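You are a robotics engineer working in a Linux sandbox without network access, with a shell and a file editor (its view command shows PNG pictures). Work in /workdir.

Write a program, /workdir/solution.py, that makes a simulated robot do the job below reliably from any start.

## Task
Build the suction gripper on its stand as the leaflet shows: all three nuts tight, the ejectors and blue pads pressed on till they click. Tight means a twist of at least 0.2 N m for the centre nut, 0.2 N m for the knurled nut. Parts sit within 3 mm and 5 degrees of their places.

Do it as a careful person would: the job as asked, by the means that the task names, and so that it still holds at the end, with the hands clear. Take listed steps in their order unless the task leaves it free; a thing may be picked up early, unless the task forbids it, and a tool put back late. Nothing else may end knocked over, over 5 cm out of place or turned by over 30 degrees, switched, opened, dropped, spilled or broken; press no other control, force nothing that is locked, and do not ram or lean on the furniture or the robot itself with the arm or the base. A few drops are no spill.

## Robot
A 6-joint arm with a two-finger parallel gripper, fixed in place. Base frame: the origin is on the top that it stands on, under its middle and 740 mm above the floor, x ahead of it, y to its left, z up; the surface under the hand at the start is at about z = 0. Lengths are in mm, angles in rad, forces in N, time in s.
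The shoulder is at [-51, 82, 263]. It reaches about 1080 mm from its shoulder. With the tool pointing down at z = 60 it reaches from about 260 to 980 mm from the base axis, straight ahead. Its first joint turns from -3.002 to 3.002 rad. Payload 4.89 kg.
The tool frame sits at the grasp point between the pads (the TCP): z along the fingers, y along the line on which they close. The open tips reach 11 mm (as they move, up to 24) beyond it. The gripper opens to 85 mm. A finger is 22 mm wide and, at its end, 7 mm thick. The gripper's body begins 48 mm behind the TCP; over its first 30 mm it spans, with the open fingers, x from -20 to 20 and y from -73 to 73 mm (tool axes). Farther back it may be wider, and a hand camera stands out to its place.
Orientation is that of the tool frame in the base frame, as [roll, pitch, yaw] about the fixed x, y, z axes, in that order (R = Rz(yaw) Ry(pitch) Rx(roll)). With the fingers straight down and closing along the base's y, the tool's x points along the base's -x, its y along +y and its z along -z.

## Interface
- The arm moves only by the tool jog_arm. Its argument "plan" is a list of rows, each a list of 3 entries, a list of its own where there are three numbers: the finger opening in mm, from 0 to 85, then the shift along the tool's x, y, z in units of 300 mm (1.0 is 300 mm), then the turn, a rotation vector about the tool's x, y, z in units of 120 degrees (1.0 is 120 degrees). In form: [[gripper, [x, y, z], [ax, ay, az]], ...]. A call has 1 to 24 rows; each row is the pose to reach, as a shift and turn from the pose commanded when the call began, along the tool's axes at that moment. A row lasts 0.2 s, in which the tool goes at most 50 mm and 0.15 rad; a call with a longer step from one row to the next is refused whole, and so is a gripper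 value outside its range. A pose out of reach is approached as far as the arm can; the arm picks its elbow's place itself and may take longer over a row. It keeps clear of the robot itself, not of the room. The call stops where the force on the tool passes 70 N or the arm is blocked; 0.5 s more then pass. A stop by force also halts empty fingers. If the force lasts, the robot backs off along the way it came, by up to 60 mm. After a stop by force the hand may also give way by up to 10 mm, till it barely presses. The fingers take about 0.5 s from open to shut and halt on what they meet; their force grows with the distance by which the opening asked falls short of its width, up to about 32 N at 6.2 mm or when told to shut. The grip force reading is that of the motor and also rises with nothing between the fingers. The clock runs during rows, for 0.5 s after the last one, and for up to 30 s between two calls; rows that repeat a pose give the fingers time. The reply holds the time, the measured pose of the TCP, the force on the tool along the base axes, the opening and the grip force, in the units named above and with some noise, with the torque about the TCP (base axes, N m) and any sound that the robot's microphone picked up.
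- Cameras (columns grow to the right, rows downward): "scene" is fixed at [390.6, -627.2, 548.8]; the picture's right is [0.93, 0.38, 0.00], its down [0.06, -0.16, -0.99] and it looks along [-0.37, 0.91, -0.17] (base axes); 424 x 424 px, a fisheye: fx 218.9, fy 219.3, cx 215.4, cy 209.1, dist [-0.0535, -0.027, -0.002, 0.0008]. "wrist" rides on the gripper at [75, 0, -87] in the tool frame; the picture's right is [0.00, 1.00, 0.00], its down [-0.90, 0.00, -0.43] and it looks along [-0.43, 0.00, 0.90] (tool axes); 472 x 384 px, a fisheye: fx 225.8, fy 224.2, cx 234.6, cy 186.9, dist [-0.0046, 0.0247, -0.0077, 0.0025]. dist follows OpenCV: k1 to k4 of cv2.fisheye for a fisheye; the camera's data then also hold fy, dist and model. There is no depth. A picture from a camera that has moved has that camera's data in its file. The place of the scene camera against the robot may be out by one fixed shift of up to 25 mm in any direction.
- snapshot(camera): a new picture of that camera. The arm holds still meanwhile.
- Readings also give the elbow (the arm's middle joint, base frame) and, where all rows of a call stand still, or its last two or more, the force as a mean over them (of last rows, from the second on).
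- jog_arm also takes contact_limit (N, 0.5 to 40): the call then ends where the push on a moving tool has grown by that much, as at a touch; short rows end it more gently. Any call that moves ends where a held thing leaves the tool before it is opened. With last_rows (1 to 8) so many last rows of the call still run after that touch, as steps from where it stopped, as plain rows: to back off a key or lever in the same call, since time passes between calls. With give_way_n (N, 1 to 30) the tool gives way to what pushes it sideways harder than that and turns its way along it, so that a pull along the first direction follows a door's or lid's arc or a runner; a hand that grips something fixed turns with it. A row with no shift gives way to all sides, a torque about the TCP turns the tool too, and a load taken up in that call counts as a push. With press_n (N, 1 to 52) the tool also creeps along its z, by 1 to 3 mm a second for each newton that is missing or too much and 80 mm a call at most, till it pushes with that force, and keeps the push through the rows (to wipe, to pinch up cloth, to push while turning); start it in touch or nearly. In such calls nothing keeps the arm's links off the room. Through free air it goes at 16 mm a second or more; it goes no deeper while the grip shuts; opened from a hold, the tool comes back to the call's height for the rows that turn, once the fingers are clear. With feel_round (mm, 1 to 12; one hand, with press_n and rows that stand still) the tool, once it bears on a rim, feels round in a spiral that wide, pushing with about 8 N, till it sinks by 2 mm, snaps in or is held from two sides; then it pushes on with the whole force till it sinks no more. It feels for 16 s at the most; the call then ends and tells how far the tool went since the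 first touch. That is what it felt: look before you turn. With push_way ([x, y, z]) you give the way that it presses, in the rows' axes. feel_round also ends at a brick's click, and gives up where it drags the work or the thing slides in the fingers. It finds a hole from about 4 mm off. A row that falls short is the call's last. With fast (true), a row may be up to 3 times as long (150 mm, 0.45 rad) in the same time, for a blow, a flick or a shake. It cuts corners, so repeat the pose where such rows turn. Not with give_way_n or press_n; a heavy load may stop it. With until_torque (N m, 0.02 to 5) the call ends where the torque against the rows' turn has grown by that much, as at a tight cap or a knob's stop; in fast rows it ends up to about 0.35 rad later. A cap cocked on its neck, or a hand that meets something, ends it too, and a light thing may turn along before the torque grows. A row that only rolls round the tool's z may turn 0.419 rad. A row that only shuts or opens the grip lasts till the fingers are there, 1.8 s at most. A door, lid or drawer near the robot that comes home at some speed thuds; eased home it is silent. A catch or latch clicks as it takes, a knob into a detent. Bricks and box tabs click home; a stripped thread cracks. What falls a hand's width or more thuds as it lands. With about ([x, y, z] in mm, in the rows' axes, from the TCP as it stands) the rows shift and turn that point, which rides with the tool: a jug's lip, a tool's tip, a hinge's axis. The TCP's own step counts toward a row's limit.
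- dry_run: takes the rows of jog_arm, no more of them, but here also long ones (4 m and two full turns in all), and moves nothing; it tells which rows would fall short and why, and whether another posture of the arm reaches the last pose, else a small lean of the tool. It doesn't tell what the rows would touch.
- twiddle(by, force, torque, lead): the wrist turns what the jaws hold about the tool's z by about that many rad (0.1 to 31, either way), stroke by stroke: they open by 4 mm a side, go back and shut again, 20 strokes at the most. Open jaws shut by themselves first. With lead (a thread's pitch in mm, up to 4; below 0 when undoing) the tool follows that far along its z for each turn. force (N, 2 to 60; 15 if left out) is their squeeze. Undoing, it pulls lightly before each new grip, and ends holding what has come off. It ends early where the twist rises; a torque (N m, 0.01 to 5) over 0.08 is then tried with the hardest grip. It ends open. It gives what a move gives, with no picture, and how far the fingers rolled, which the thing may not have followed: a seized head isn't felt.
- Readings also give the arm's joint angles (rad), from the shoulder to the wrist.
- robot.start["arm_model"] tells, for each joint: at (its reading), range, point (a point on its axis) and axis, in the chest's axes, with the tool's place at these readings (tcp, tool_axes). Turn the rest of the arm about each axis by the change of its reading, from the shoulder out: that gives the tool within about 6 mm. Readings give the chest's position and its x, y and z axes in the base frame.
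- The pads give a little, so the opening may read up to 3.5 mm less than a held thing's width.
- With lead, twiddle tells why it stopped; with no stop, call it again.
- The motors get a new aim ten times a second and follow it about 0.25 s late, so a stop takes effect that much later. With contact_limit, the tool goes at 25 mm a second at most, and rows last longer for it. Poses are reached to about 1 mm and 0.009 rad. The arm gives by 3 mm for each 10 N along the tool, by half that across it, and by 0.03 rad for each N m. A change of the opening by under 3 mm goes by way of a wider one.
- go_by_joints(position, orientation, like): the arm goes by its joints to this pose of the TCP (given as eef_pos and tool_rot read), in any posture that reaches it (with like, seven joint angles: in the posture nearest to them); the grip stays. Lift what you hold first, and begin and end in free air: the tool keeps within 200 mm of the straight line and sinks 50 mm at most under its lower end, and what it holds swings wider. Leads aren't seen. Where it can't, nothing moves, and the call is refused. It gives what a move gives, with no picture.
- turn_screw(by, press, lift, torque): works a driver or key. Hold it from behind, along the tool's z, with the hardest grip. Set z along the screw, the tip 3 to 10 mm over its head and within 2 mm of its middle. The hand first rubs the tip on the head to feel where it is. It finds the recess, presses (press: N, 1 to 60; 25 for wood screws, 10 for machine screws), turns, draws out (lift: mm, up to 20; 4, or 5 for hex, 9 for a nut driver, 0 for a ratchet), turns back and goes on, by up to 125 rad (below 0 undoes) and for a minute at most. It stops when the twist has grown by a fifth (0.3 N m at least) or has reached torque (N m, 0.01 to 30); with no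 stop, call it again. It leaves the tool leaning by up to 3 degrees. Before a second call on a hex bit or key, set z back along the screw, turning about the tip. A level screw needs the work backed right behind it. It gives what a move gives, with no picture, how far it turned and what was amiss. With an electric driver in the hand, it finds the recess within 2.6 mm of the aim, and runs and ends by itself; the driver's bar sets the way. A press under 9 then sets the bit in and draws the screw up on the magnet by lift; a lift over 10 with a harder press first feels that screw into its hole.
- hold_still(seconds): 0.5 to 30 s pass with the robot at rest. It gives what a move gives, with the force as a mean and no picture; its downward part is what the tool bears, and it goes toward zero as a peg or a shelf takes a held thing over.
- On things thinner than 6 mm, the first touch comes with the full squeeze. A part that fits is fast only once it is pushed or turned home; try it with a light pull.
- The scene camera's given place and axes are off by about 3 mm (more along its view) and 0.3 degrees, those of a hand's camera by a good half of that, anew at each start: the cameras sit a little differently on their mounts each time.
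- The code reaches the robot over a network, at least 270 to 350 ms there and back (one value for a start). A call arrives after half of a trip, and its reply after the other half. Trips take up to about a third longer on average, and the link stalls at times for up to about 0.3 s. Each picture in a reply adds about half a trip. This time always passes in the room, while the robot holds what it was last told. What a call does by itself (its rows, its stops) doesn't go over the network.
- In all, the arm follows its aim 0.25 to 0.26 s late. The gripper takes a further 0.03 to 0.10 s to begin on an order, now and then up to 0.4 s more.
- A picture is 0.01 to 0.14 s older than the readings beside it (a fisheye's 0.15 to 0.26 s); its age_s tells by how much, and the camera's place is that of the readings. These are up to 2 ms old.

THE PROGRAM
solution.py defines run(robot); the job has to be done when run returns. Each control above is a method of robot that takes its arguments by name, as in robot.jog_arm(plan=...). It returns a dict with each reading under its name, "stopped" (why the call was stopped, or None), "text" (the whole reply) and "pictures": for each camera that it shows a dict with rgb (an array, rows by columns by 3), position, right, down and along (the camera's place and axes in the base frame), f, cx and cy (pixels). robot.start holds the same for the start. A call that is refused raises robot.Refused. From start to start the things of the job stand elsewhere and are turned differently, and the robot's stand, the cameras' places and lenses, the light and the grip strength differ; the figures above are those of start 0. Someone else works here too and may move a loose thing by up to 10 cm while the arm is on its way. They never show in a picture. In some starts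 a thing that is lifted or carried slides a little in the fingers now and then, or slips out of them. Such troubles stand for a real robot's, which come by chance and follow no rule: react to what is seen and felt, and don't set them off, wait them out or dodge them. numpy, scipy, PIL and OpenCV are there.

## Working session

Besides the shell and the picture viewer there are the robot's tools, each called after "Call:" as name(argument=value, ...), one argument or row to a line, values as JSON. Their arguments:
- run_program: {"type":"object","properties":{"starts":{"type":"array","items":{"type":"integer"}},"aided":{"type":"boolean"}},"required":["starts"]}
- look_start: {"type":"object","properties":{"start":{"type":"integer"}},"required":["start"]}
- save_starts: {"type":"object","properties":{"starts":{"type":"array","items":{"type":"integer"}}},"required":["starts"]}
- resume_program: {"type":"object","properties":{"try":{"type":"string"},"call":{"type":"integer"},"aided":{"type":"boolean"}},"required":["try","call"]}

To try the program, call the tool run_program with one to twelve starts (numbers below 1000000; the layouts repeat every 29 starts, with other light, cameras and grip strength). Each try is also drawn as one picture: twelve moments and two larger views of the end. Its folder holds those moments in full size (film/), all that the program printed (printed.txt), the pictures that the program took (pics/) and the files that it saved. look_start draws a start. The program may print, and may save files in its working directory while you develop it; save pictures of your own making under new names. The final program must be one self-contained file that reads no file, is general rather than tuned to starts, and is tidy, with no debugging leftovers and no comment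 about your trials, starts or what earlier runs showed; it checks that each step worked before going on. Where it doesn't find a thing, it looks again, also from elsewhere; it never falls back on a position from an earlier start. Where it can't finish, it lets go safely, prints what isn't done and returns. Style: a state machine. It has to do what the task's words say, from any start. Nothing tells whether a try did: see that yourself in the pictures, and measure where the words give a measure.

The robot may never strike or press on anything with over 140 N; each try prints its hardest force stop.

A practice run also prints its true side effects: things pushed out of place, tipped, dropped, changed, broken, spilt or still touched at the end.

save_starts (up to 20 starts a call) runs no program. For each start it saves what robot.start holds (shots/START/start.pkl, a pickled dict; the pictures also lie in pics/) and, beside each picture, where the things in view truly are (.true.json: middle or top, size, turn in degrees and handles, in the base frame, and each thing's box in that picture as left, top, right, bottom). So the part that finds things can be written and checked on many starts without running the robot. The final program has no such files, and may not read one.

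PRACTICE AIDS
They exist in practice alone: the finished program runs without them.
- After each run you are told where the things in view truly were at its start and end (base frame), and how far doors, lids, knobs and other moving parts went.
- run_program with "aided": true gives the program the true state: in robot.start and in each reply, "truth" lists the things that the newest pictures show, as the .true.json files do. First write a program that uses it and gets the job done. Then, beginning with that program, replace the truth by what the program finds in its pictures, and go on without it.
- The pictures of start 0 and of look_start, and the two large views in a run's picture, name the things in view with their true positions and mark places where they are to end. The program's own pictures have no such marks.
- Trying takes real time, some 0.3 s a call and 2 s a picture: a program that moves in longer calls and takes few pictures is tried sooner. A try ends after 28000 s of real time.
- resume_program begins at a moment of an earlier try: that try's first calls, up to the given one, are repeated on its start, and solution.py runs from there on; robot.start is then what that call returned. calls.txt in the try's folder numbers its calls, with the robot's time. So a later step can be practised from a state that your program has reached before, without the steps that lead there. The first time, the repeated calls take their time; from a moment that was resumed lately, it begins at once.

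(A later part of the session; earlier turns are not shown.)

```bash
cd /workdir && cat dev/p6_find.py dev/p7_grasp.py dev/dbg.py
```

```text
# ------------------------------------------------------------ finding things

def ramp(x, low, high):
    return np.clip((x - low) / (high - low), 0, 1)


def paints(colours, mat_colour):
    """How far each colour belongs to each paint, judged against the mat in the same picture."""
    red, green, blue = np.moveaxis(np.log((colours + 6) / (mat_colour + 6)), -1, 0)
    red, blue = red - green, blue - green
    grey = ramp(red, 0.10, 0.22) * ramp(red, 0.6, 0.45) * ramp(blue, -0.08, 0.02) * ramp(blue, 0.45, 0.3)
    return {"red": ramp(red, 0.5, 0.75),
            "blue": ramp(blue, 0.25, 0.42) * ramp(red, 0.0, -0.12),
            "navy": ramp(blue, 0.25, 0.45) * ramp(red, -0.12, -0.02),
            "plain": grey,
            "white": grey * ramp(green, -0.25, 0.0),
            "grey": grey * ramp(green, 0.05, -0.15),
            "black": ramp(green, -0.55, -0.85) * ramp(red, 0.05, 0.15) * ramp(red, 0.6, 0.45) * ramp(blue, 0.5, 0.35)}


class Chart:
    """The mat from above, in cells, as some views show it."""
    CELL = 2.5

    def __init__(self, mat, views, others):
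        self.mat, self.layers = mat, []
        xs, ys = (np.arange(-size / 2, size / 2, self.CELL) for size in (MAT_LENGTH, MAT_DEPTH))
        self.cells = np.stack([*np.meshgrid(xs, ys), np.zeros((len(ys), len(xs)))], -1)
        coarse = at(mat, self.cells[2::4, 2::4] + 15 * UP)
        for view in views:
            sight = view.eye - coarse
            weight = ramp(unit(sight)[..., 2], 0.5, 1.0) ** 2 / (sight ** 2).sum(-1) * 1e5
            near = weight > 0
            weight[near] *= view.sees(coarse[near], others)
            colours = view.colours(coarse[weight > 0] - 15 * UP)
            if is_green(colours).sum() > 30:
                weight = cv2.resize(cv2.erode(weight, np.ones((3, 3))), self.cells.shape[1::-1])
                self.layers.append((view, weight, np.median(colours[is_green(colours)], axis=0)))

    def painted(self, paint, height):
        total, weights = np.zeros((2, *self.cells.shape[:2]))
        for view, weight, mat_colour in self.layers:
            seen = weight > 0
            colours = view.colours(at(self.mat, self.cells[seen] + height * UP))
            total[seen] += weight[seen] * paints(colours, mat_colour)[paint]
            weights += weight
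        return (total / np.maximum(weights, 0.01)).astype(np.float32)

    def patches(self, paint, height, half, count):
        """Poses of the best patches of that paint and half size, as (score, pose)."""
        image = self.painted(paint, height)
        size = int((np.hypot(*half) + 10) / self.CELL)
        offsets = np.mgrid[-size:size + 1, -size:size + 1][::-1].transpose(1, 2, 0) * self.CELL
        yaws = [0.0] if half[0] == half[1] else np.arange(0, PI, min(0.2, 8 / max(half)))
        scores = []
        for yaw in yaws:
            local = np.abs(offsets @ turn((0, 0, yaw))[:2, :2])
            beyond = np.linalg.norm(local, axis=2) - half[0] if len(yaws) == 1 else (local - half).max(2)
            inside, border = beyond < 0, (beyond > 3) & (beyond < 10)
            kernel = inside / inside.sum() - 0.7 * border / border.sum()
            scores.append(cv2.filter2D(image, -1, kernel.astype(np.float32), borderType=cv2.BORDER_CONSTANT))
        best, turns = np.max(scores, axis=0), np.argmax(scores, axis=0)
        found = []
        for _ in range(count):
            _, score, _, (column, row) = cv2.minMaxLoc(best)
            found.append((score, self.mat @ level(self.cells[row, column], yaws[turns[row, column]])))
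            cv2.circle(best, (column, row), int(max(15, 1.2 * min(half)) / self.CELL), -1, -1)
        return found


def best_views(point, views, count):
    seeing = [view for view in views if view.sees(point[None])[0]]
    return sorted(seeing, key=lambda v: np.linalg.norm(v.eye - point) / max(unit(v.eye - point)[2], 0.1))[:count]


def middle_of(kind, T):
    return at(T, kind.waist * UP)


class Bench:
    """What is known of the bench: its furniture, its fixtures and the parts on it."""

    def __init__(self, mat):
        self.mat = mat
        self.table = Thing(MAT, mat)
        self.furniture = [Thing(PANEL, mat), Thing(ROBOT_STAND, np.eye(4))]
        self.unknown = [Thing(Shape([block(MAT_LENGTH / 2, MAT_DEPTH / 2, -40, 95)]), mat)]
        self.fixtures, self.loose, self.built, self.phantoms = [], [], [], []

    def things(self, without=()):
        """Everything that lies on the mat."""
        return [t for t in self.fixtures + self.built + self.loose if t not in without]

    def obstacles(self, without=()):
        return [self.table] + self.unknown + self.things(without) + self.furniture

    def around(self, T, kind, without=()):
        """What may hide a thing of this kind there."""
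        return blockers(t for t in self.things(without) if t in self.built
                        or apart(t.T, T) < t.shape.solid.radius + kind.shape.solid.radius + 70)

    def missing(self, kind):
        return kind.count - sum(t.kind is kind for t in self.things())

    def floor(self, point):
        """The height of what lies under this point: the mat, a fixture's plate or a built part."""
        heights = [0.0]
        for thing in self.fixtures + [t for t in self.built if t.kind.leans or t.kind is ADAPTERS]:
            half, local = thing.shape.solid.half[0], at(inverse(thing.T), point)
            if (np.abs(local[:2]) < half[:2]).all() and local[2] > -15:
                heights.append(thing.T[2, 3] + 2 * half[2])
        return max(heights)

    def identify(self, kind, seed, views, without=()):
        """The pose in which a thing of this kind best fits the views near the seed, and how well."""
        others = self.around(seed, kind, without)
        distance = np.linalg.norm(views[0].eye - seed[:3, 3])
        reach = np.clip(0.3 * max(kind.half), 4, 9) * views[0].focal[0] / distance
        reaches = (1.3 * reach + 1, 0.7 * reach + 1, 2.5, 1.5)
        floor = self.floor(seed[:3, 3]) if max(kind.half) < 30 else DECK * (seed[2, 3] > DECK / 2)
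        seed = level((*seed[:2, 3], floor), yaw_of(seed))
        best = (seed, 0.0)
        for guesses, handicap in (((seed @ guess for guess in kind.usual), 0.0),
                                  (self.toppled(kind, seed, views, others), 0.04)):
            while best[1] < 0.93 and (guess := next(guesses, None)) is not None:
                T, score = fit(kind.shape, guess, views, others, kind.spread, reaches)
                best = max(best, (T, score - handicap), key=lambda pair: pair[1])
        if kind is BEAMS:
            again = [fit(BEAM, best[0] @ shift(x=s * DOWELS), views, others, kind.spread, reaches[1:]) for s in SIDES]
        elif kind.faces and not kind.leans and best[1] < 0.7:
            T, score = fit(kind.shape, best[0], views, others, (6, 6, 6, 0.1, 0.1, 0.2), reaches)
            again = [(T, score - 0.12)]
        else:
            again = []
        return max([best] + again, key=lambda pair: pair[1])

    def toppled(self, kind, seed, views, others):
        """The few toppled poses near the seed whose outlines meet most edges."""
        for view in views[:2]:
            guesses, reach = [], 16 * view.focal[0] / np.linalg.norm(view.eye - seed[:3, 3])
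            for T in (seed @ odd for odd in kind.odd):
                share, pixels = Outline(kind.shape, T, view, others).best_shift(reach)
                middle = middle_of(kind, T)
                moved = view.on_plane(view.project(middle) + pixels, middle[2])
                rise = self.floor(moved) - seed[2, 3]
                guesses.append((-share, len(guesses), shift(*moved - middle + rise * UP) @ T))
            yield from (T for _, _, T in sorted(guesses)[:4])

    def overlaps(self, kind, T):
        points = at(T, kind.shape.skin)
        return any(t.room(points) < -3.5 or (t.kind is kind and apart(t.T, T) < 12) for t in self.things() + self.furniture) \
            or (kind in TRAYS and any(apart(t.T, T) < 80 for t in self.fixtures))

    def detect(self, views):
        """Adds what the views show of the things that are still missing, on the mat or on the assembly."""
        self.scan(Chart(self.mat, views, blockers(self.furniture + [t for t in self.built if t.kind.leans])), views)
        if any(t.kind.leans for t in self.built):
            self.scan(Chart(shift(z=DECK) @ self.mat, views, blockers(self.furniture)), views)

    def scan(self, chart, views):
        for kind in FINDING_ORDER:
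            if not self.missing(kind):
                continue
            home, doubtful = self.fixtures if kind in TRAYS else self.loose, []
            for patch, seed in chart.patches(kind.paint, kind.height, kind.half, kind.count + 12):
                top = seed[:3, 3] + kind.height * UP
                taken = kind.faces and any(t.room(top[None] - 5 * UP) < 3 for t in self.loose if t.kind is not BEAMS)
                seeing, afloat = best_views(top, views, 3), self.floor(top) < seed[2, 3] - 15
                if patch < (0.08 if kind is EJECTORS else 0.3) or taken or afloat or not seeing or not self.missing(kind):
                    continue
                T, score = self.identify(kind, seed, seeing)
                thing = Thing(kind.shape, T, kind, seeing, sure=score > (0.82 if kind.odd else 0.72))
                if thing.sure and not self.overlaps(kind, T):
                    home.append(thing)
                elif score > 0.52 and not any(t.kind is kind and apart(t.T, T) < 20 for t in self.phantoms):
                    doubtful.append((score, thing))
            for _, thing in sorted(doubtful, key=lambda pair: -pair[0]):
                if self.missing(kind) and not self.overlaps(kind, thing.T):
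                    home.append(thing)

    def confirm(self, part, views):
        """Keeps a doubtful part if closer views bear it out."""
        self.loose.remove(part)
        T, score = self.identify(part.kind, level(middle_of(part.kind, part.T), yaw_of(part.T)), views or part.views)
        if score > (0.68 if part.kind.odd else 0.55):
            self.loose.append(Thing(part.shape, T, part.kind, views))
        else:
            self.phantoms.append(part)

    def refresh(self, part, view):
        """Measures a loose part again; tells whether it is still there."""
        kind, others = part.kind, self.around(part.T, part.kind, [part])
        play = (4, 4, 1, 0.02, 0.02, 0.15) if kind.leans else (4, 4, FIXED, FIXED, FIXED, 0.15)
        T, score = fit(kind.shape, part.T, [view], others, play, (6, 4, 2, 1.5))
        if score < 0.93 and not kind.leans:
            seed = level(middle_of(kind, part.T), yaw_of(part.T))
            other, better = self.identify(kind, seed, [view], [part])
            T, score = (other, better) if better > score + 0.05 else (T, score)
        if score < 0.5:
            return False
        part.views = [view] + (part.views[:3] if apart(T, part.T) < 2.5 else [])
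        part.T = fit(kind.shape, T, part.views, others, kind.spread, (2, 1.5))[0] if kind.leans else T
        return True


# -------------------------------------------------------------------- grasps

FITS = ((0.0, 6.0, 3.0), (0.5, 4.0, 1.5), (1.6, 2.5, 0.3))     # cost, gap beside the part, growth of the fingers
TRAVEL_ROOM = 11.0
REGRASP_COST, FLIP_COST = 3.0, 0.7


@dataclasses.dataclass
class Grasp:
    """tool is the tool's pose in the part's frame.  A square grasp is along the part's axis."""
    tool: np.ndarray
    face: float
    width: float
    opening: float
    square: bool
    cost: float
    flipped: bool
    back: float = 0.0
    way_out: tuple = ()


def grasp_options(kind, T):
    """All grasps of a part that lies at T, as (cost, numbers), cheapest first."""
    options = []
    rolls = (0, 0.2, -0.2, 0.4, -0.4) if kind.leans else (0,)
    for face, width in kind.faces:
        up = (T @ spin(z=face) @ FLIP)[2, :3]
        if abs(up[1]) > (0.8 if kind.leans else 0.35):
            continue
        plumb = np.arctan2(-up[0], -up[2])
        leans = [0.0] + [wrap(plumb + 0.17 * i) for i in range(-7, 8) if abs(wrap(plumb + 0.17 * i)) > 0.08]
        for lean, roll, depth, offset, (cramp, space, grow) in itertools.product(
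                leans, rolls, kind.depths, kind.offsets, FITS):
            square = lean == 0 and roll == 0 and abs(offset) <= (0 if kind.joint == "screws" else 22)
            cost = (REGRASP_COST * (not square) + abs(wrap(lean - plumb)) + 0.6 * abs(lean) + 5 * abs(roll) + cramp
                    + 1.8 * (kind.depths[0] - depth) / (kind.depths[0] - kind.depths[-1])
                    + 1.5 * abs(offset) / max(max(kind.offsets), 1) + 0.3 * (width > kind.faces[0][1]))
            if abs(wrap(lean - plumb)) < 1.25:
                options.append((cost, face, width, lean, roll, depth, offset, space, grow, square))
    return sorted(options)


class Grasper:
    """Chooses how to take a part, where to put it aside and how to hold it over its seat."""

    def __init__(self, planner, bench, hand):
        self.planner, self.bench, self.hand = planner, bench, hand

    def best(self, part, things, seat=None, shunned=(), limit=np.inf):
        """The cheapest grasp that clears the things; a square one has to suit the seat as well."""
        kind, arm = part.kind, self.planner.arm
        in_reach, best = {}, None
        for cost, face, width, lean, roll, depth, offset, space, grow, square in grasp_options(kind, part.T):
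            if cost >= (limit if best is None else best.cost):
                break
            if not in_reach.get((face, lean, roll), True):
                continue
            width = width * np.cos(roll) + 2 * kind.waist * abs(np.sin(roll))
            tool = spin(z=face) @ shift(offset, 0, kind.waist) @ FLIP @ spin(y=lean) @ spin(x=roll) \
                @ shift(z=depth - tip_reach(width))
            T = part.T @ tool
            if (face, lean, roll) not in in_reach:
                in_reach[face, lean, roll] = all(self.planner.free(T @ shift(z=z), np.zeros((0, 3)), things, -10)
                                                 for z in (0, -45))
            q = arm.joints(T)
            if q is None or not in_reach[face, lean, roll]:
                continue
            cost += 0.06 * abs(q[5]) + sum(2.0 for S in shunned if np.linalg.norm(gap(S, T)[3:]) < 0.4 and apart(S, T) < 15)
            grasp = Grasp(tool, face, width, round(width + 2 * space), square, cost, arm.flipped)
            restable = self.resting_poses(kind, grasp, inverse(tool), tilt_of(part.T))
            if best is not None and cost >= best.cost or not (square or restable) \
                    or not self.reachable(part, grasp, grow, things):
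                continue
            if square and seat is not None and self.seating(seat, grasp, inverse(tool)) is None:
                grasp.square, grasp.cost = False, cost + REGRASP_COST
            if (grasp.square or restable) and grasp.cost < (limit if best is None else best.cost):
                best = grasp
        return best

    def reachable(self, part, grasp, grow, things):
        """Whether the fingers get to the part and out again with it; notes the ways in the grasp."""
        free, T = self.planner.free, part.T @ grasp.tool
        opened, closed = gripper_points(grasp.opening, grow), gripper_points(round(grasp.width), grow)
        near = [t for t in things + [part] if apart(t.T, T) < t.shape.solid.radius + 130]
        if self.bench.table.room(at(T, closed), cap=1.0) < 1.0 or any(t.room(at(T, opened), cap=1.0) < 1.0 for t in near) \
                or not free(T, opened, things + [part], 1.0) or not free(T, closed, things, 1.0):
            return False
        for grasp.back in range(12, 150, 12):
            hover = T @ shift(z=-grasp.back)
            if not free(hover, opened, things + [part], 1.0):
                return False
            if grasp.back > 40 and free(hover, opened, things + [part], TRAVEL_ROOM):
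                break
        eye = (hover @ self.hand.mount)[:3, 3]
        top = at(part.T, part.shape.skin[::7])
        if np.mean(np.any([t.shape.solid.hides(at(inverse(t.T), top), at(inverse(t.T), eye))
                           for t in things if t.kind and apart(t.T, part.T) < 300] or [[0]], axis=0)) > 0.5:
            return False
        load = at(inverse(grasp.tool), part.shape.skin)
        least = np.minimum([t.room(at(T, load)) for t in things], 0.5) - 0.8
        points = np.vstack([gripper_points(round(grasp.width)), load])
        for rise, way in ((0, UP), (0, -T[:3, 2]), (8, unit(-T[:3, 2] * (1, 1, 0.2)))):
            first = shift(z=rise) @ T
            for distance in (3, 7, *range(12, 170, 12)):
                last = shift(*distance * way) @ first
                if not free(last, points, things, least):
                    break
                if distance > 20 and free(last, points, things, TRAVEL_ROOM):
                    grasp.way_out = [inverse(T) @ P for P in (first, last)[rise == 0:]]
                    return True
        return False

    def seating(self, seat, grasp, held):
        """The turn of the seat's goal at which the hand can put the held part there, or None."""
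        things, options = self.bench.obstacles(self.bench.loose), []
        for i in range(seat.kind.symmetry):
            goal = seat.goal @ spin(z=2 * PI * i / seat.kind.symmetry)
            q = self.planner.arm.joints(goal @ inverse(held))
            if q is not None:
                options.append((abs(q[5]), i, goal))
        for grow, least in ((3.0, 0.5), (1.0, 0.0)):
            points = np.vstack([gripper_points(round(grasp.width) + extra, grow) for extra in (0, 8)])
            for _, _, goal in sorted(options):
                if all(self.planner.free(shift(z=rise) @ goal @ inverse(held), points, things, least)
                       for rise in (0, 20, 45, 75)):
                    return goal
        return None

    def resting_poses(self, kind, grasp, held, tilt):
        """Poses over the origin in which the held part can be set down: upright,
        or on its side if it lay upside down."""
        poses = []
        for pitch in (0.0,) if tilt < 2.2 else (PI / 2, -PI / 2):
            T = spin(y=pitch) @ spin(z=-grasp.face)
            T = shift(z=-at(T, kind.shape.skin)[:, 2].min()) @ T
            tool = T @ inverse(held)
            lift = max(0, 0.8 - at(tool, gripper_points(round(grasp.width)))[:, 2].min())
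            if lift < 2.5 and (at(tool, WRIST_SPHERES[:, :3])[:, 2] - WRIST_SPHERES[:, 3]).min() > 6:
                poses.append(T)
        return poses

    def free_spot(self, part, grasp, held, ghosts, shunned):
        """A pose on the bare mat at which the held part can be left and taken up again."""
        bench, kind = self.bench, part.kind
        things = bench.obstacles([part])
        xs, ys = (np.arange(45 - size / 2, size / 2 - 44, 20) for size in (MAT_LENGTH, MAT_DEPTH))
        spots = at(bench.mat, np.stack([*np.meshgrid(xs, ys), np.zeros((len(ys), len(xs)))], -1).reshape(-1, 3))
        radii = np.linalg.norm((spots - self.planner.arm.hub)[:, :2], axis=1)
        spots = spots[(radii > 340) & (radii < (560 if self.planner.arm.flipped else 800))]
        spots = spots[np.argsort(np.linalg.norm(spots - part.T[:3, 3], axis=1)
                                 + 0.5 * np.linalg.norm(spots - bench.fixtures[0].T[:3, 3], axis=1))]
        above = [spots + z * UP for z in (3, 75)]
        clear = np.min([t.shape.solid.distances(at(inverse(t.T), points)).min(0)
                        for t in things[1:] + ghosts for points in above], axis=0)
        opened = gripper_points(round(grasp.width) + 12, 2.0)
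        for room in (34, 22, 12):
            for spot in spots[clear > room + min(kind.half)]:
                if any(np.linalg.norm(spot - S[:3, 3]) < 50 for S in shunned):
                    continue
                options = []
                for rest, i in itertools.product(self.resting_poses(kind, grasp, held, tilt_of(part.T)), range(18)):
                    T = level(spot, yaw_of(bench.mat) + i * PI / 9) @ rest
                    q = self.planner.arm.joints(T @ inverse(held))
                    if q is not None:
                        options.append((abs(q[5] - self.hand.reply["joint angles"][6]) + 3 * abs(q[4] - PI / 2), len(options), T))
                for _, _, T in sorted(options):
                    outline, tool = at(T, kind.shape.skin), T @ inverse(held)
                    edge = np.abs(at(inverse(bench.mat), outline)[:, :2]).max(0) - (MAT_LENGTH / 2, MAT_DEPTH / 2)
                    if edge.max() > -25 or any(t.room(outline) < room for t in things[1:] + ghosts):
                        continue
                    if not all(self.planner.free(P, opened, things[1:], 4.0) for P in
                               (tool, shift(z=40) @ tool, tool @ shift(z=-30), tool @ shift(z=-60))):
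                        continue
                    with self.planner.arm.posture(False):
                        if self.best(Thing(kind.shape, T, kind), things + ghosts, limit=1.5 + 4.5 * (tilt_of(T) > 0.1)):
                            return T
                    break
        return None


# ======== development only
import pickle, time as _time
STD=('time_s','eef_pos','tool_rot','wrist_force','mean force','moment','width','grip_force','joint angles','elbow','joints allow a turn about the tool\'s z of','chest position','chest axes')
def run(robot):
    np.set_printoptions(precision=2,suppress=True,linewidth=200)
    J=Job(robot); H=J.hand; out=open('log.txt','w'); views=[]
    def log(*a): print(f"{H.reply['time_s']:7.1f}",*a,file=out,flush=True)
    def G(g): return np.r_[g[:3],np.degrees(g[3:])]
    def wrap_(obj,name,after,before=None):
        f=getattr(obj,name)
        def g(*a,**k):
            b=before(*a,**k) if before else None
            r=f(*a,**k); after(r,b,*a,**k); return r
        g.__name__=name; setattr(obj,name,g)
    def extra(r): return [l[:110] for l in r['text'].splitlines() if l.split(':')[0] not in STD]
    def noted(r,b,reply,**k):
        e=[l for l in extra(reply) if 'changed by as much' not in l]
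        if e: log('    reply',e)
    wrap_(H,'note',noted)
    wrap_(H,'look',lambda v,b:(views.append((H.reply['time_s'],v.rgb,v.tool,v.opening,v.focal,v.centre,v.dist,J.held,[(t.kind.name,t.T) for t in J.bench.things()] if hasattr(J,'bench') else [])),log('    look',len(views)-1)))
    wrap_(J,'say',lambda r,b,t:log('SAY',t))
    wrap_(J,'plan',lambda r,b,part,aside:log('plan',part.kind.name,part.T[:3,3],'tilt',round(np.degrees(tilt_of(part.T))),'aside',aside,r and ('cost %.1f sq %d flip %d open %d back %d worldlean %d'%(J.grasp.cost,J.grasp.square,J.grasp.flipped,J.grasp.opening,J.grasp.back,np.degrees(PI-tilt_of(part.T@J.grasp.tool))),'tip',at(J.grasp.tool,(0,0,tip_reach(J.grasp.width)))),'cpu %.1f'%(_time.process_time()-b)),lambda *a:_time.process_time())
    wrap_(J,'measure_hold',lambda r,b,**k:log('  hold q %.2f'%r[1],'change',G(gap(inverse(b),inverse(J.held))),'mid',middle_of(J.part.kind,J.held),'w',H.width),lambda **k:J.held)
    def pressed(r,b,force,rows,**k):
        s=J.seat
        if J.held is not None:
            g=G(gap(s.goal,H.T@J.held)); g[5]=wrap(g[5],360/s.kind.symmetry); T=H.T@J.held
            log('  press',force,k,'off',g[:3],'tilt %.1f yaw %.1f'%(np.degrees(tilt_of(T)),wrap(np.degrees(yaw_of(T)-yaw_of(s.goal)),360/s.kind.symmetry)),'F',s.goal[:3,:3].T@H.force)
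        else: log('  press',force,'tool',at(inverse(s.goal),H.T[:3,3]),H.force)
    wrap_(H,'press',pressed)
    wrap_(H,'settle',lambda r,b,T,tol:log('  settle',G(gap(T,H.T)),'%.1f s'%(H.reply['time_s']-b)),lambda *a:H.reply['time_s'])
    wrap_(H,'feel',lambda r,b,T,l:log('  feel touched' if r else '  feel',gap(T,H.T)[:3]))
    wrap_(H,'grip',lambda r,b,o:log('  grip',round(o,1),H.width,H.force) if o==0 else None)
    wrap_(H,'twiddle',lambda r,b,by,**k:log('  twiddle',round(by,1),'tool',at(inverse(J.seat.goal),H.T[:3,3]),'w',H.width))
    wrap_(J,'height_in_seat',lambda r,b:log('  height',r))
    wrap_(J,'measure_built',lambda r,b:log('  built',[(s.kind.name,G(gap(s.goal,s.T))) for s in J.seats if s.kind.leans and s.done]))
    def surveyed(r,b):
        log('mount',H.mount[:3,3],'stand',J.bench.fixtures[0].T[:3,3],np.degrees(yaw_of(J.bench.fixtures[0].T)),[t.kind.name for t in J.bench.fixtures])
        wrap_(J.bench,'refresh',lambda r,b,part,v:log('  refresh',r,G(gap(b,part.T))),lambda part,v:part.T)
        wrap_(J.bench,'detect',lambda r,b,v:log('  detect',len(v),[(t.kind.name,t.T[:3,3],round(np.degrees(tilt_of(t.T)))) for t in J.bench.loose if t not in b]),lambda v:list(J.bench.loose))
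    wrap_(J,'survey',surveyed)
    try: J.run()
    finally:
        log('cpu',_time.process_time())
        pickle.dump(dict(views=views,mount=H.mount,mat=J.bench.mat,leaflet=J.leaflet.T,start={k:v for k,v in robot.start.items() if k!='pictures'}),open('views.pkl','wb'))
```

```bash
cd /workdir && sed -n 1,330p dev/p8_job.py
```

```text
# ------------------------------------------------------------------- the job

PITCH, TORQUE = 1.25, 0.38
SETBACKS, MOVES = 14, 24


class Setback(Exception):
    """Something didn't work as planned and has to be tried anew."""


class Job:
    """A state machine: each state is a method that returns the next one."""

    def __init__(self, robot):
        self.hand, self.arm = Hand(robot), Kinematics(robot.start)
        self.seats, self.seat = [], None
        self.part = self.grasp = self.held = None
        self.aside, self.hints, self.shunned, self.bad_spots = False, [], [], []
        self.searches = self.setbacks = 0

    def run(self):
        state = self.find_bench
        while state is not None:
            try:
                state = state()
            except (Setback, self.hand.robot.Refused) as setback:
                self.say(f"{state.__name__}: {setback}")
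                state = self.after_setback(state)

    def say(self, text):
        print(f"{self.hand.reply['time_s']:7.1f} s  {text}")

    def after_setback(self, state):
        counter = self.seat or self
        counter.setbacks += 1
        if state == self.finish:
            return None
        if counter.setbacks > SETBACKS:
            return self.finish
        return state if self.seat is None else self.recover

    # ---- moving and looking

    def riding(self):
        """Points that move with the tool."""
        openings = {round(self.hand.width), round(self.hand.opening)} if self.held is None else {round(self.grasp.width)}
        points = [gripper_points(opening)[::3] for opening in openings]
        return np.vstack(points + ([] if self.held is None else [at(self.held, self.part.shape.skin[::2])]))

    def way_to(self, T):
        return self.planner.way(self.hand.aim, T, self.riding(), self.bench.obstacles())

    def travel(self, T, way=None):
        way = way or self.way_to(T)
        if way is None:
            self.rise(50)
            way = self.way_to(T)
        if way is None:
            raise Setback("there is no free way")
        stop = self.hand.follow(way)
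        self.check_hold()
        if stop:
            raise Setback(stop)

    def take_posture(self, flipped):
        """Flips the wrist or turns it back, with the tool held out level."""
        hand, arm = self.hand, self.arm
        if arm.flipped == flipped:
            return
        for pan in self.planner.home[0] + np.array([0, -0.3, 0.3, -0.6, 0.6, -0.9, 0.9]):
            before, after = (arm.tool((pan, 300, 190, PI / 2, s * (0.45 if flipped else -0.45), 0.5)) for s in (1, -1))
            points, things = self.riding(), self.bench.obstacles()
            with arm.posture(flipped):
                roomy = self.planner.free(after, points, things, 39)
            way = roomy and self.planner.free(before, points, things, 39) and self.way_to(before)
            if way:
                self.travel(before, way)
                hand.swing(after, np.multiply(hand.reply["joint angles"], (1, 1, 1, 1, 1, -1, 1)))
                arm.flipped = hand.reply["joint angles"][5] < 0
                break
        if arm.flipped != flipped:
            raise Setback("there is no room to flip the wrist")

    def rise(self, distance):
        """Backs out, upward or along the tool, whichever has more room."""
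        start, points, things = self.hand.aim, self.riding(), self.bench.obstacles()
        inward = -unit((start[:3, 3] - self.arm.hub) * (1, 1, 0))
        best = (-np.inf, start)
        for bonus, way in ((1, -start[:3, 2]), (0, UP), (-2, unit(UP + inward)), (-2, unit(UP - inward))):
            rooms = [self.planner.rooms(shift(*f * distance * way) @ start, points, things) for f in (0.2, 0.5, 1)]
            if all(room is not None for room in rooms):
                score = bonus + sum(min(room.min(), 4) for room in rooms)
                best = max(best, (score, shift(*distance * way) @ start), key=lambda pair: pair[0])
        self.hand.line(best[1], 12)

    def look_at(self, target, distance, azimuth, slant=0.3):
        """A view of the target from about that side and slant, or None if there is none to be had."""
        sight = self.hand.mount[:3, 3] + distance * np.array([-np.sin(0.3), 0, np.cos(0.3)])
        wanted, options = heading(azimuth) * np.sin(slant) + UP * np.cos(slant), []
        for i, lean, side in itertools.product(range(-6, 6), (0, 0.2, -0.2, 0.4, -0.4, 0.6, -0.6), (0, 0.3, -0.3)):
            T = spin(z=azimuth + i * PI / 6) @ FLIP @ spin(y=lean) @ spin(x=side)
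            T = pose(target - T[:3, :3] @ sight, T[:3, :3])
            miss = np.linalg.norm(unit((T @ self.hand.mount)[:3, 3] - target) - wanted)
            options.append((3 * miss + 0.5 * abs(lean) + 0.7 * abs(side) + 0.03 * abs(i), len(options), T))
        points, things = self.riding(), self.bench.obstacles()
        for _, _, T in sorted(options):
            way = self.planner.free(T, points, things, TRAVEL_ROOM) and self.way_to(T)
            if way:
                self.travel(T, way)
                return self.hand.look()
        return None

    def look_round(self, target, distance, azimuths, slant=0.3):
        views = [self.look_at(target, distance, azimuth, slant) for azimuth in azimuths]
        return [view for view in views if view is not None]

    def clear_views(self, place, distance, without=()):
        """Two views of the place from different sides, with as little in the way as can be."""
        solids = blockers(self.bench.things(without) + self.bench.furniture)
        points, options, views = place + np.array([heading(i * PI / 3) for i in range(6)]) * 18, [], []
        for azimuth, slant in itertools.product(np.arange(12) * PI / 6, (0.45, 0.75, 1.0)):
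            eye = place + distance * (heading(azimuth) * np.sin(slant) + UP * np.cos(slant))
            hidden = np.any([solid.hides(at(inverse(T), points), at(inverse(T), eye)) for solid, T in solids], axis=0)
            options.append((3 * hidden.mean() + slant + np.linalg.norm(eye - self.hand.T[:3, 3]) / 2000, azimuth, slant))
        for _ in range(4):
            if len(views) < 2 and options:
                _, azimuth, slant = min(options)
                views += self.look_round(place, distance, [azimuth], slant)
                options = [option for option in options if abs(wrap(option[1] - azimuth)) > 1.0]
        return views

    def sweep(self, turn_number):
        """Views of the whole working part of the mat; each sweep looks from other places."""
        mat, step = self.bench.mat, (0, 70, -70)[turn_number % 3]
        places = [(x + step, -40 + step / 2, -PI / 2) for x in (-420, -200, 20, 240, 440)] \
            + [(x + step, -240, PI / 2) for x in (440, 240, 20, -200, -420)]
        return [view for x, y, side in places for view in
                self.look_round(at(mat, (x, y, 0)), 330, [yaw_of(mat) + side + step / 70], 0.3 + abs(step) / 300)]

    # ---- holding

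    def check_hold(self):
        hand = self.hand
        if self.held is not None and (hand.width < self.grasp.width - 7 or "left the tool" in (hand.reply["stopped"] or "")):
            T, self.held = hand.T @ self.held, None
            hand.grip(self.grasp.opening)
            if self.part.kind is self.seat.kind and np.linalg.norm(gap(self.seat.goal, T)[:2]) < 12:
                self.mark_seated()
            else:
                self.hints.insert(0, T[:3, 3] * (1, 1, 0))
            raise Setback(f"the {self.part.kind.name} slipped out of the fingers")

    def mark_seated(self):
        self.seat.part, self.part.T = self.part, self.seat.goal
        self.bench.built.append(self.part)

    def measure_hold(self, lifted=True):
        """Measures the part in the fingers.  One picture can't tell a small part's depth from its
        side shift: till it is lifted the depth is known, and from then on it is taken to slide down."""
        self.check_hold()
        view, kind = self.hand.look(), self.part.kind
        T = view.tool @ self.held
        pivot = pose(middle_of(kind, T), view.tool[:3, :3])
        others = blockers(t for t in self.bench.things() if apart(t.T, T) < 200)

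        def best_fit(play, guesses):
            starts = (pivot @ shift(z=z) @ spin(y=tip) @ inverse(pivot) @ T for z, tip in guesses)
            fits = (fit(kind.shape, start, [view], others, play, (6, 4, 2, 1.5), pivot) for start in starts)
            return max(fits, key=lambda pair: pair[1])

        play = (FIXED, 0.5, 5, FIXED, FIXED, 0.03) if lifted else (3, 0.5, FIXED, FIXED, FIXED, 0.03)
        found, score = best_fit(play, [(0, 0)])
        if kind.leans or lifted and score < 0.6:
            guesses = [(0, 0)] if score > 0.75 else itertools.product((0, 4, 8), (0, 0.15, -0.15, 0.4, -0.4))
            other, better = best_fit((5, 0.5, 5, 0.1, 0.1, 0.05) if kind.leans else (0.1, 0.5, 5, FIXED, 0.1, 0.05), guesses)
            if better > score + (-0.02 if kind.leans else 0.2):
                found, score = other, better
        if score > 0.35:
            self.held = inverse(view.tool) @ found
        return view, score

    def holds_square(self):
        """Whether the part sits in the fingers well enough to be put on."""
        slant = np.arccos(np.clip(-self.held[2, 2], -1, 1))
        depth = tip_reach(self.grasp.width) - middle_of(self.part.kind, self.held)[2]
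        return self.grasp.square and slant < 0.12 and depth > self.part.kind.depths[-1] - 1.5

    def let_go(self, extra=9.0):
        self.held = None
        self.hand.grip(self.grasp.width + extra)

    def ghosts(self, kind):
        """The parts that will be built before the last one of this kind is taken."""
        last = max(i for i, seat in enumerate(self.seats) if seat.kind is kind)
        return [Thing(seat.kind.shape, seat.T, seat.kind) for seat in self.seats[:last] if seat.part is None]

    # ---- states: getting to know the bench

    def find_bench(self):
        hand = self.hand
        self.planner = Planner(self.arm, hand.aim)
        views, here = [hand.first_view], self.arm.coordinates(hand.aim)
        rolls = wrap(here[5] + np.array([2.1, -2.1]) + 0.5 * self.setbacks)
        for roll in sorted(rolls, key=lambda r: abs(r - here[5])):
            hand.follow(self.planner.leg(self.arm.coordinates(hand.aim), np.r_[here[:5], np.clip(roll, -2.9, 2.9)]))
            views.append(hand.look())
        mat, score = find_mat(views)
        if score < 800:
            raise Setback("the mat isn't in sight")
        self.bench = Bench(mat)
        self.planner = Planner(self.arm, pose(at(mat, (0, -150, 250)), FLIP[:3, :3]))
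        self.grasper = Grasper(self.planner, self.bench, hand)
        self.home = level(at(mat, (0, -170, 330)), yaw_of(mat) - PI / 2) @ FLIP
        self.travel(shift(z=max(0, hand.aim[2, 3] - 330)) @ self.home)
        self.leaflet = Thing(LEAFLET_ZONE, find_leaflet(mat, [hand.look()])[0])
        self.bench.furniture.append(self.leaflet)
        return self.survey

    def survey(self):
        bench, views = self.bench, self.sweep(self.setbacks)
        self.leaflet.T = find_leaflet(bench.mat, best_views(self.leaflet.T[:3, 3], views, 5) or views)[0]
        self.leaflet.shape = LEAFLET
        chart, tries = Chart(bench.mat, views, blockers(bench.furniture)), [(bench.mat, 0.0)]
        for _, seed in chart.patches(STANDS.paint, STANDS.height, STANDS.half, 6):
            tries += [bench.identify(STANDS, seed, [view]) for view in best_views(seed[:3, 3], views, 2)]
        T, score = max(tries, key=lambda pair: pair[1])
        if score < 0.4:
            raise Setback("the stand isn't in sight")
        target, yaw = at(T, 40 * UP), yaw_of(T)
        close = self.look_round(target, 215, yaw + PI / 2 * np.arange(4)) \
            + self.look_round(target, 225, yaw + np.array([-2.3, -0.8]), 0.75)
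        self.hand.mount, T, share = calibrate(STAND, T, close + best_views(target, views, 4), self.hand.mount)
        if share < 0.65:
            raise Setback("the camera's views of the stand don't agree")
        for view in views:
            view.remount(self.hand.mount)
        bench.fixtures.append(Thing(STAND, T, STANDS))
        self.seats = leaflet_order(bench.fixtures[0])
        bench.detect(views + close)
        bench.unknown = []
        self.say(f"found {len(bench.loose)} of {len(self.seats)} parts")
        return self.choose

    def search(self):
        """Looks for missing parts, first where they are likely to be."""
        self.take_posture(False)
        if self.hints:
            views = self.clear_views(self.hints.pop(0) + 10 * UP, 270)
        else:
            self.searches += 1
            if self.searches > 6:
                self.say(f"the {self.seat.kind.name} is nowhere to be seen")
                return self.finish
            stand = self.bench.fixtures[0].T
            views = self.sweep(self.searches)
            for i in range(4):
                views += self.look_round(stand[:3, 3], 300, [yaw_of(stand) + 0.8 + i * PI / 2], 0.9)
        if views:
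            self.bench.detect(views)
        return self.choose

    def inspect(self):
        """Takes a closer look at a part that was only doubtfully seen."""
        self.take_posture(False)
        part = next(t for t in self.bench.loose if not t.sure)
        self.bench.confirm(part, self.clear_views(middle_of(part.kind, part.T), 200 + part.kind.half[0], [part]))
        return self.choose

    # ---- states: fetching a part

    def choose(self):
        """Picks the next seat, and the part to be moved for it."""
        bench = self.bench
        self.seat = next((seat for seat in self.seats if not seat.done), None)
        if self.seat is None:
            return self.finish
        if self.seat.part is not None:
            return self.fasten
        if not any(bench.missing(kind) for kind in FINDING_ORDER):
            self.hints = []
        parts = sorted((t for t in bench.loose if t.kind is self.seat.kind), key=lambda t: apart(t.T, self.seat.T))
        if any(not t.sure for t in bench.loose):
            return self.inspect
        if self.hints or not parts:
            return self.search
        self.seat.moves += 1
        if self.seat.moves > MOVES:
            return self.finish
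        early = (t for t in bench.loose if self.seat.kind.joint == "rests" and self.would_be_covered(t))
        if any(self.plan(t, True) for t in early) or any(self.plan(t, False) for t in parts) \
                or any(self.plan(other, True) for t in parts for other in self.in_the_way_of(t)):
            return self.pick
        self.forget(parts[0])
        raise Setback(f"the {self.seat.kind.name} can't be grasped")

    def would_be_covered(self, part):
        """Whether what is built before its turn would be in the way of the hand."""
        ghosts = self.ghosts(part.kind)
        if not any(ghost.room(at(shift(z=75 - part.T[2, 3]) @ part.T, part.shape.skin), 45) < 0
                   for ghost in ghosts if ghost.kind.leans):
            return False
        with self.arm.posture(False):
            return self.grasper.best(part, self.bench.obstacles(self.bench.loose) + ghosts, limit=2.2) is None

    def in_the_way_of(self, part):
        """The loose parts that keep the hand from this one."""
        grasp = self.best_grasp(part, self.bench.obstacles(self.bench.loose), None)
        if grasp is None:
            return []
        with self.arm.posture(grasp.flipped):
            points = np.vstack([gripper_points(grasp.opening), at(inverse(grasp.tool), part.shape.skin)])
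            others = [t for t in self.bench.loose if t is not part]
            rooms = self.planner.rooms(part.T @ grasp.tool, points, others)
        return [] if rooms is None else [others[i] for i in np.argsort(rooms)[:3]]

    def best_grasp(self, part, things, seat):
        """The best grasp with either posture of the wrist; near the base it may take the flipped one."""
        with self.arm.posture(False):
            grasp = self.grasper.best(part, things, seat, self.shunned)
        if np.linalg.norm((part.T[:3, 3] - self.arm.hub)[:2]) > 420:
            return grasp
        with self.arm.posture(True):
            limit = np.inf if grasp is None else grasp.cost - FLIP_COST - REGRASP_COST * (seat is not None)
            return self.grasper.best(part, things, None, self.shunned, limit) or grasp

    def plan(self, part, aside):
        """Settles on a grasp of the part; unless it goes straight on, there has to be a spot for it."""
        for _ in range(4):
```

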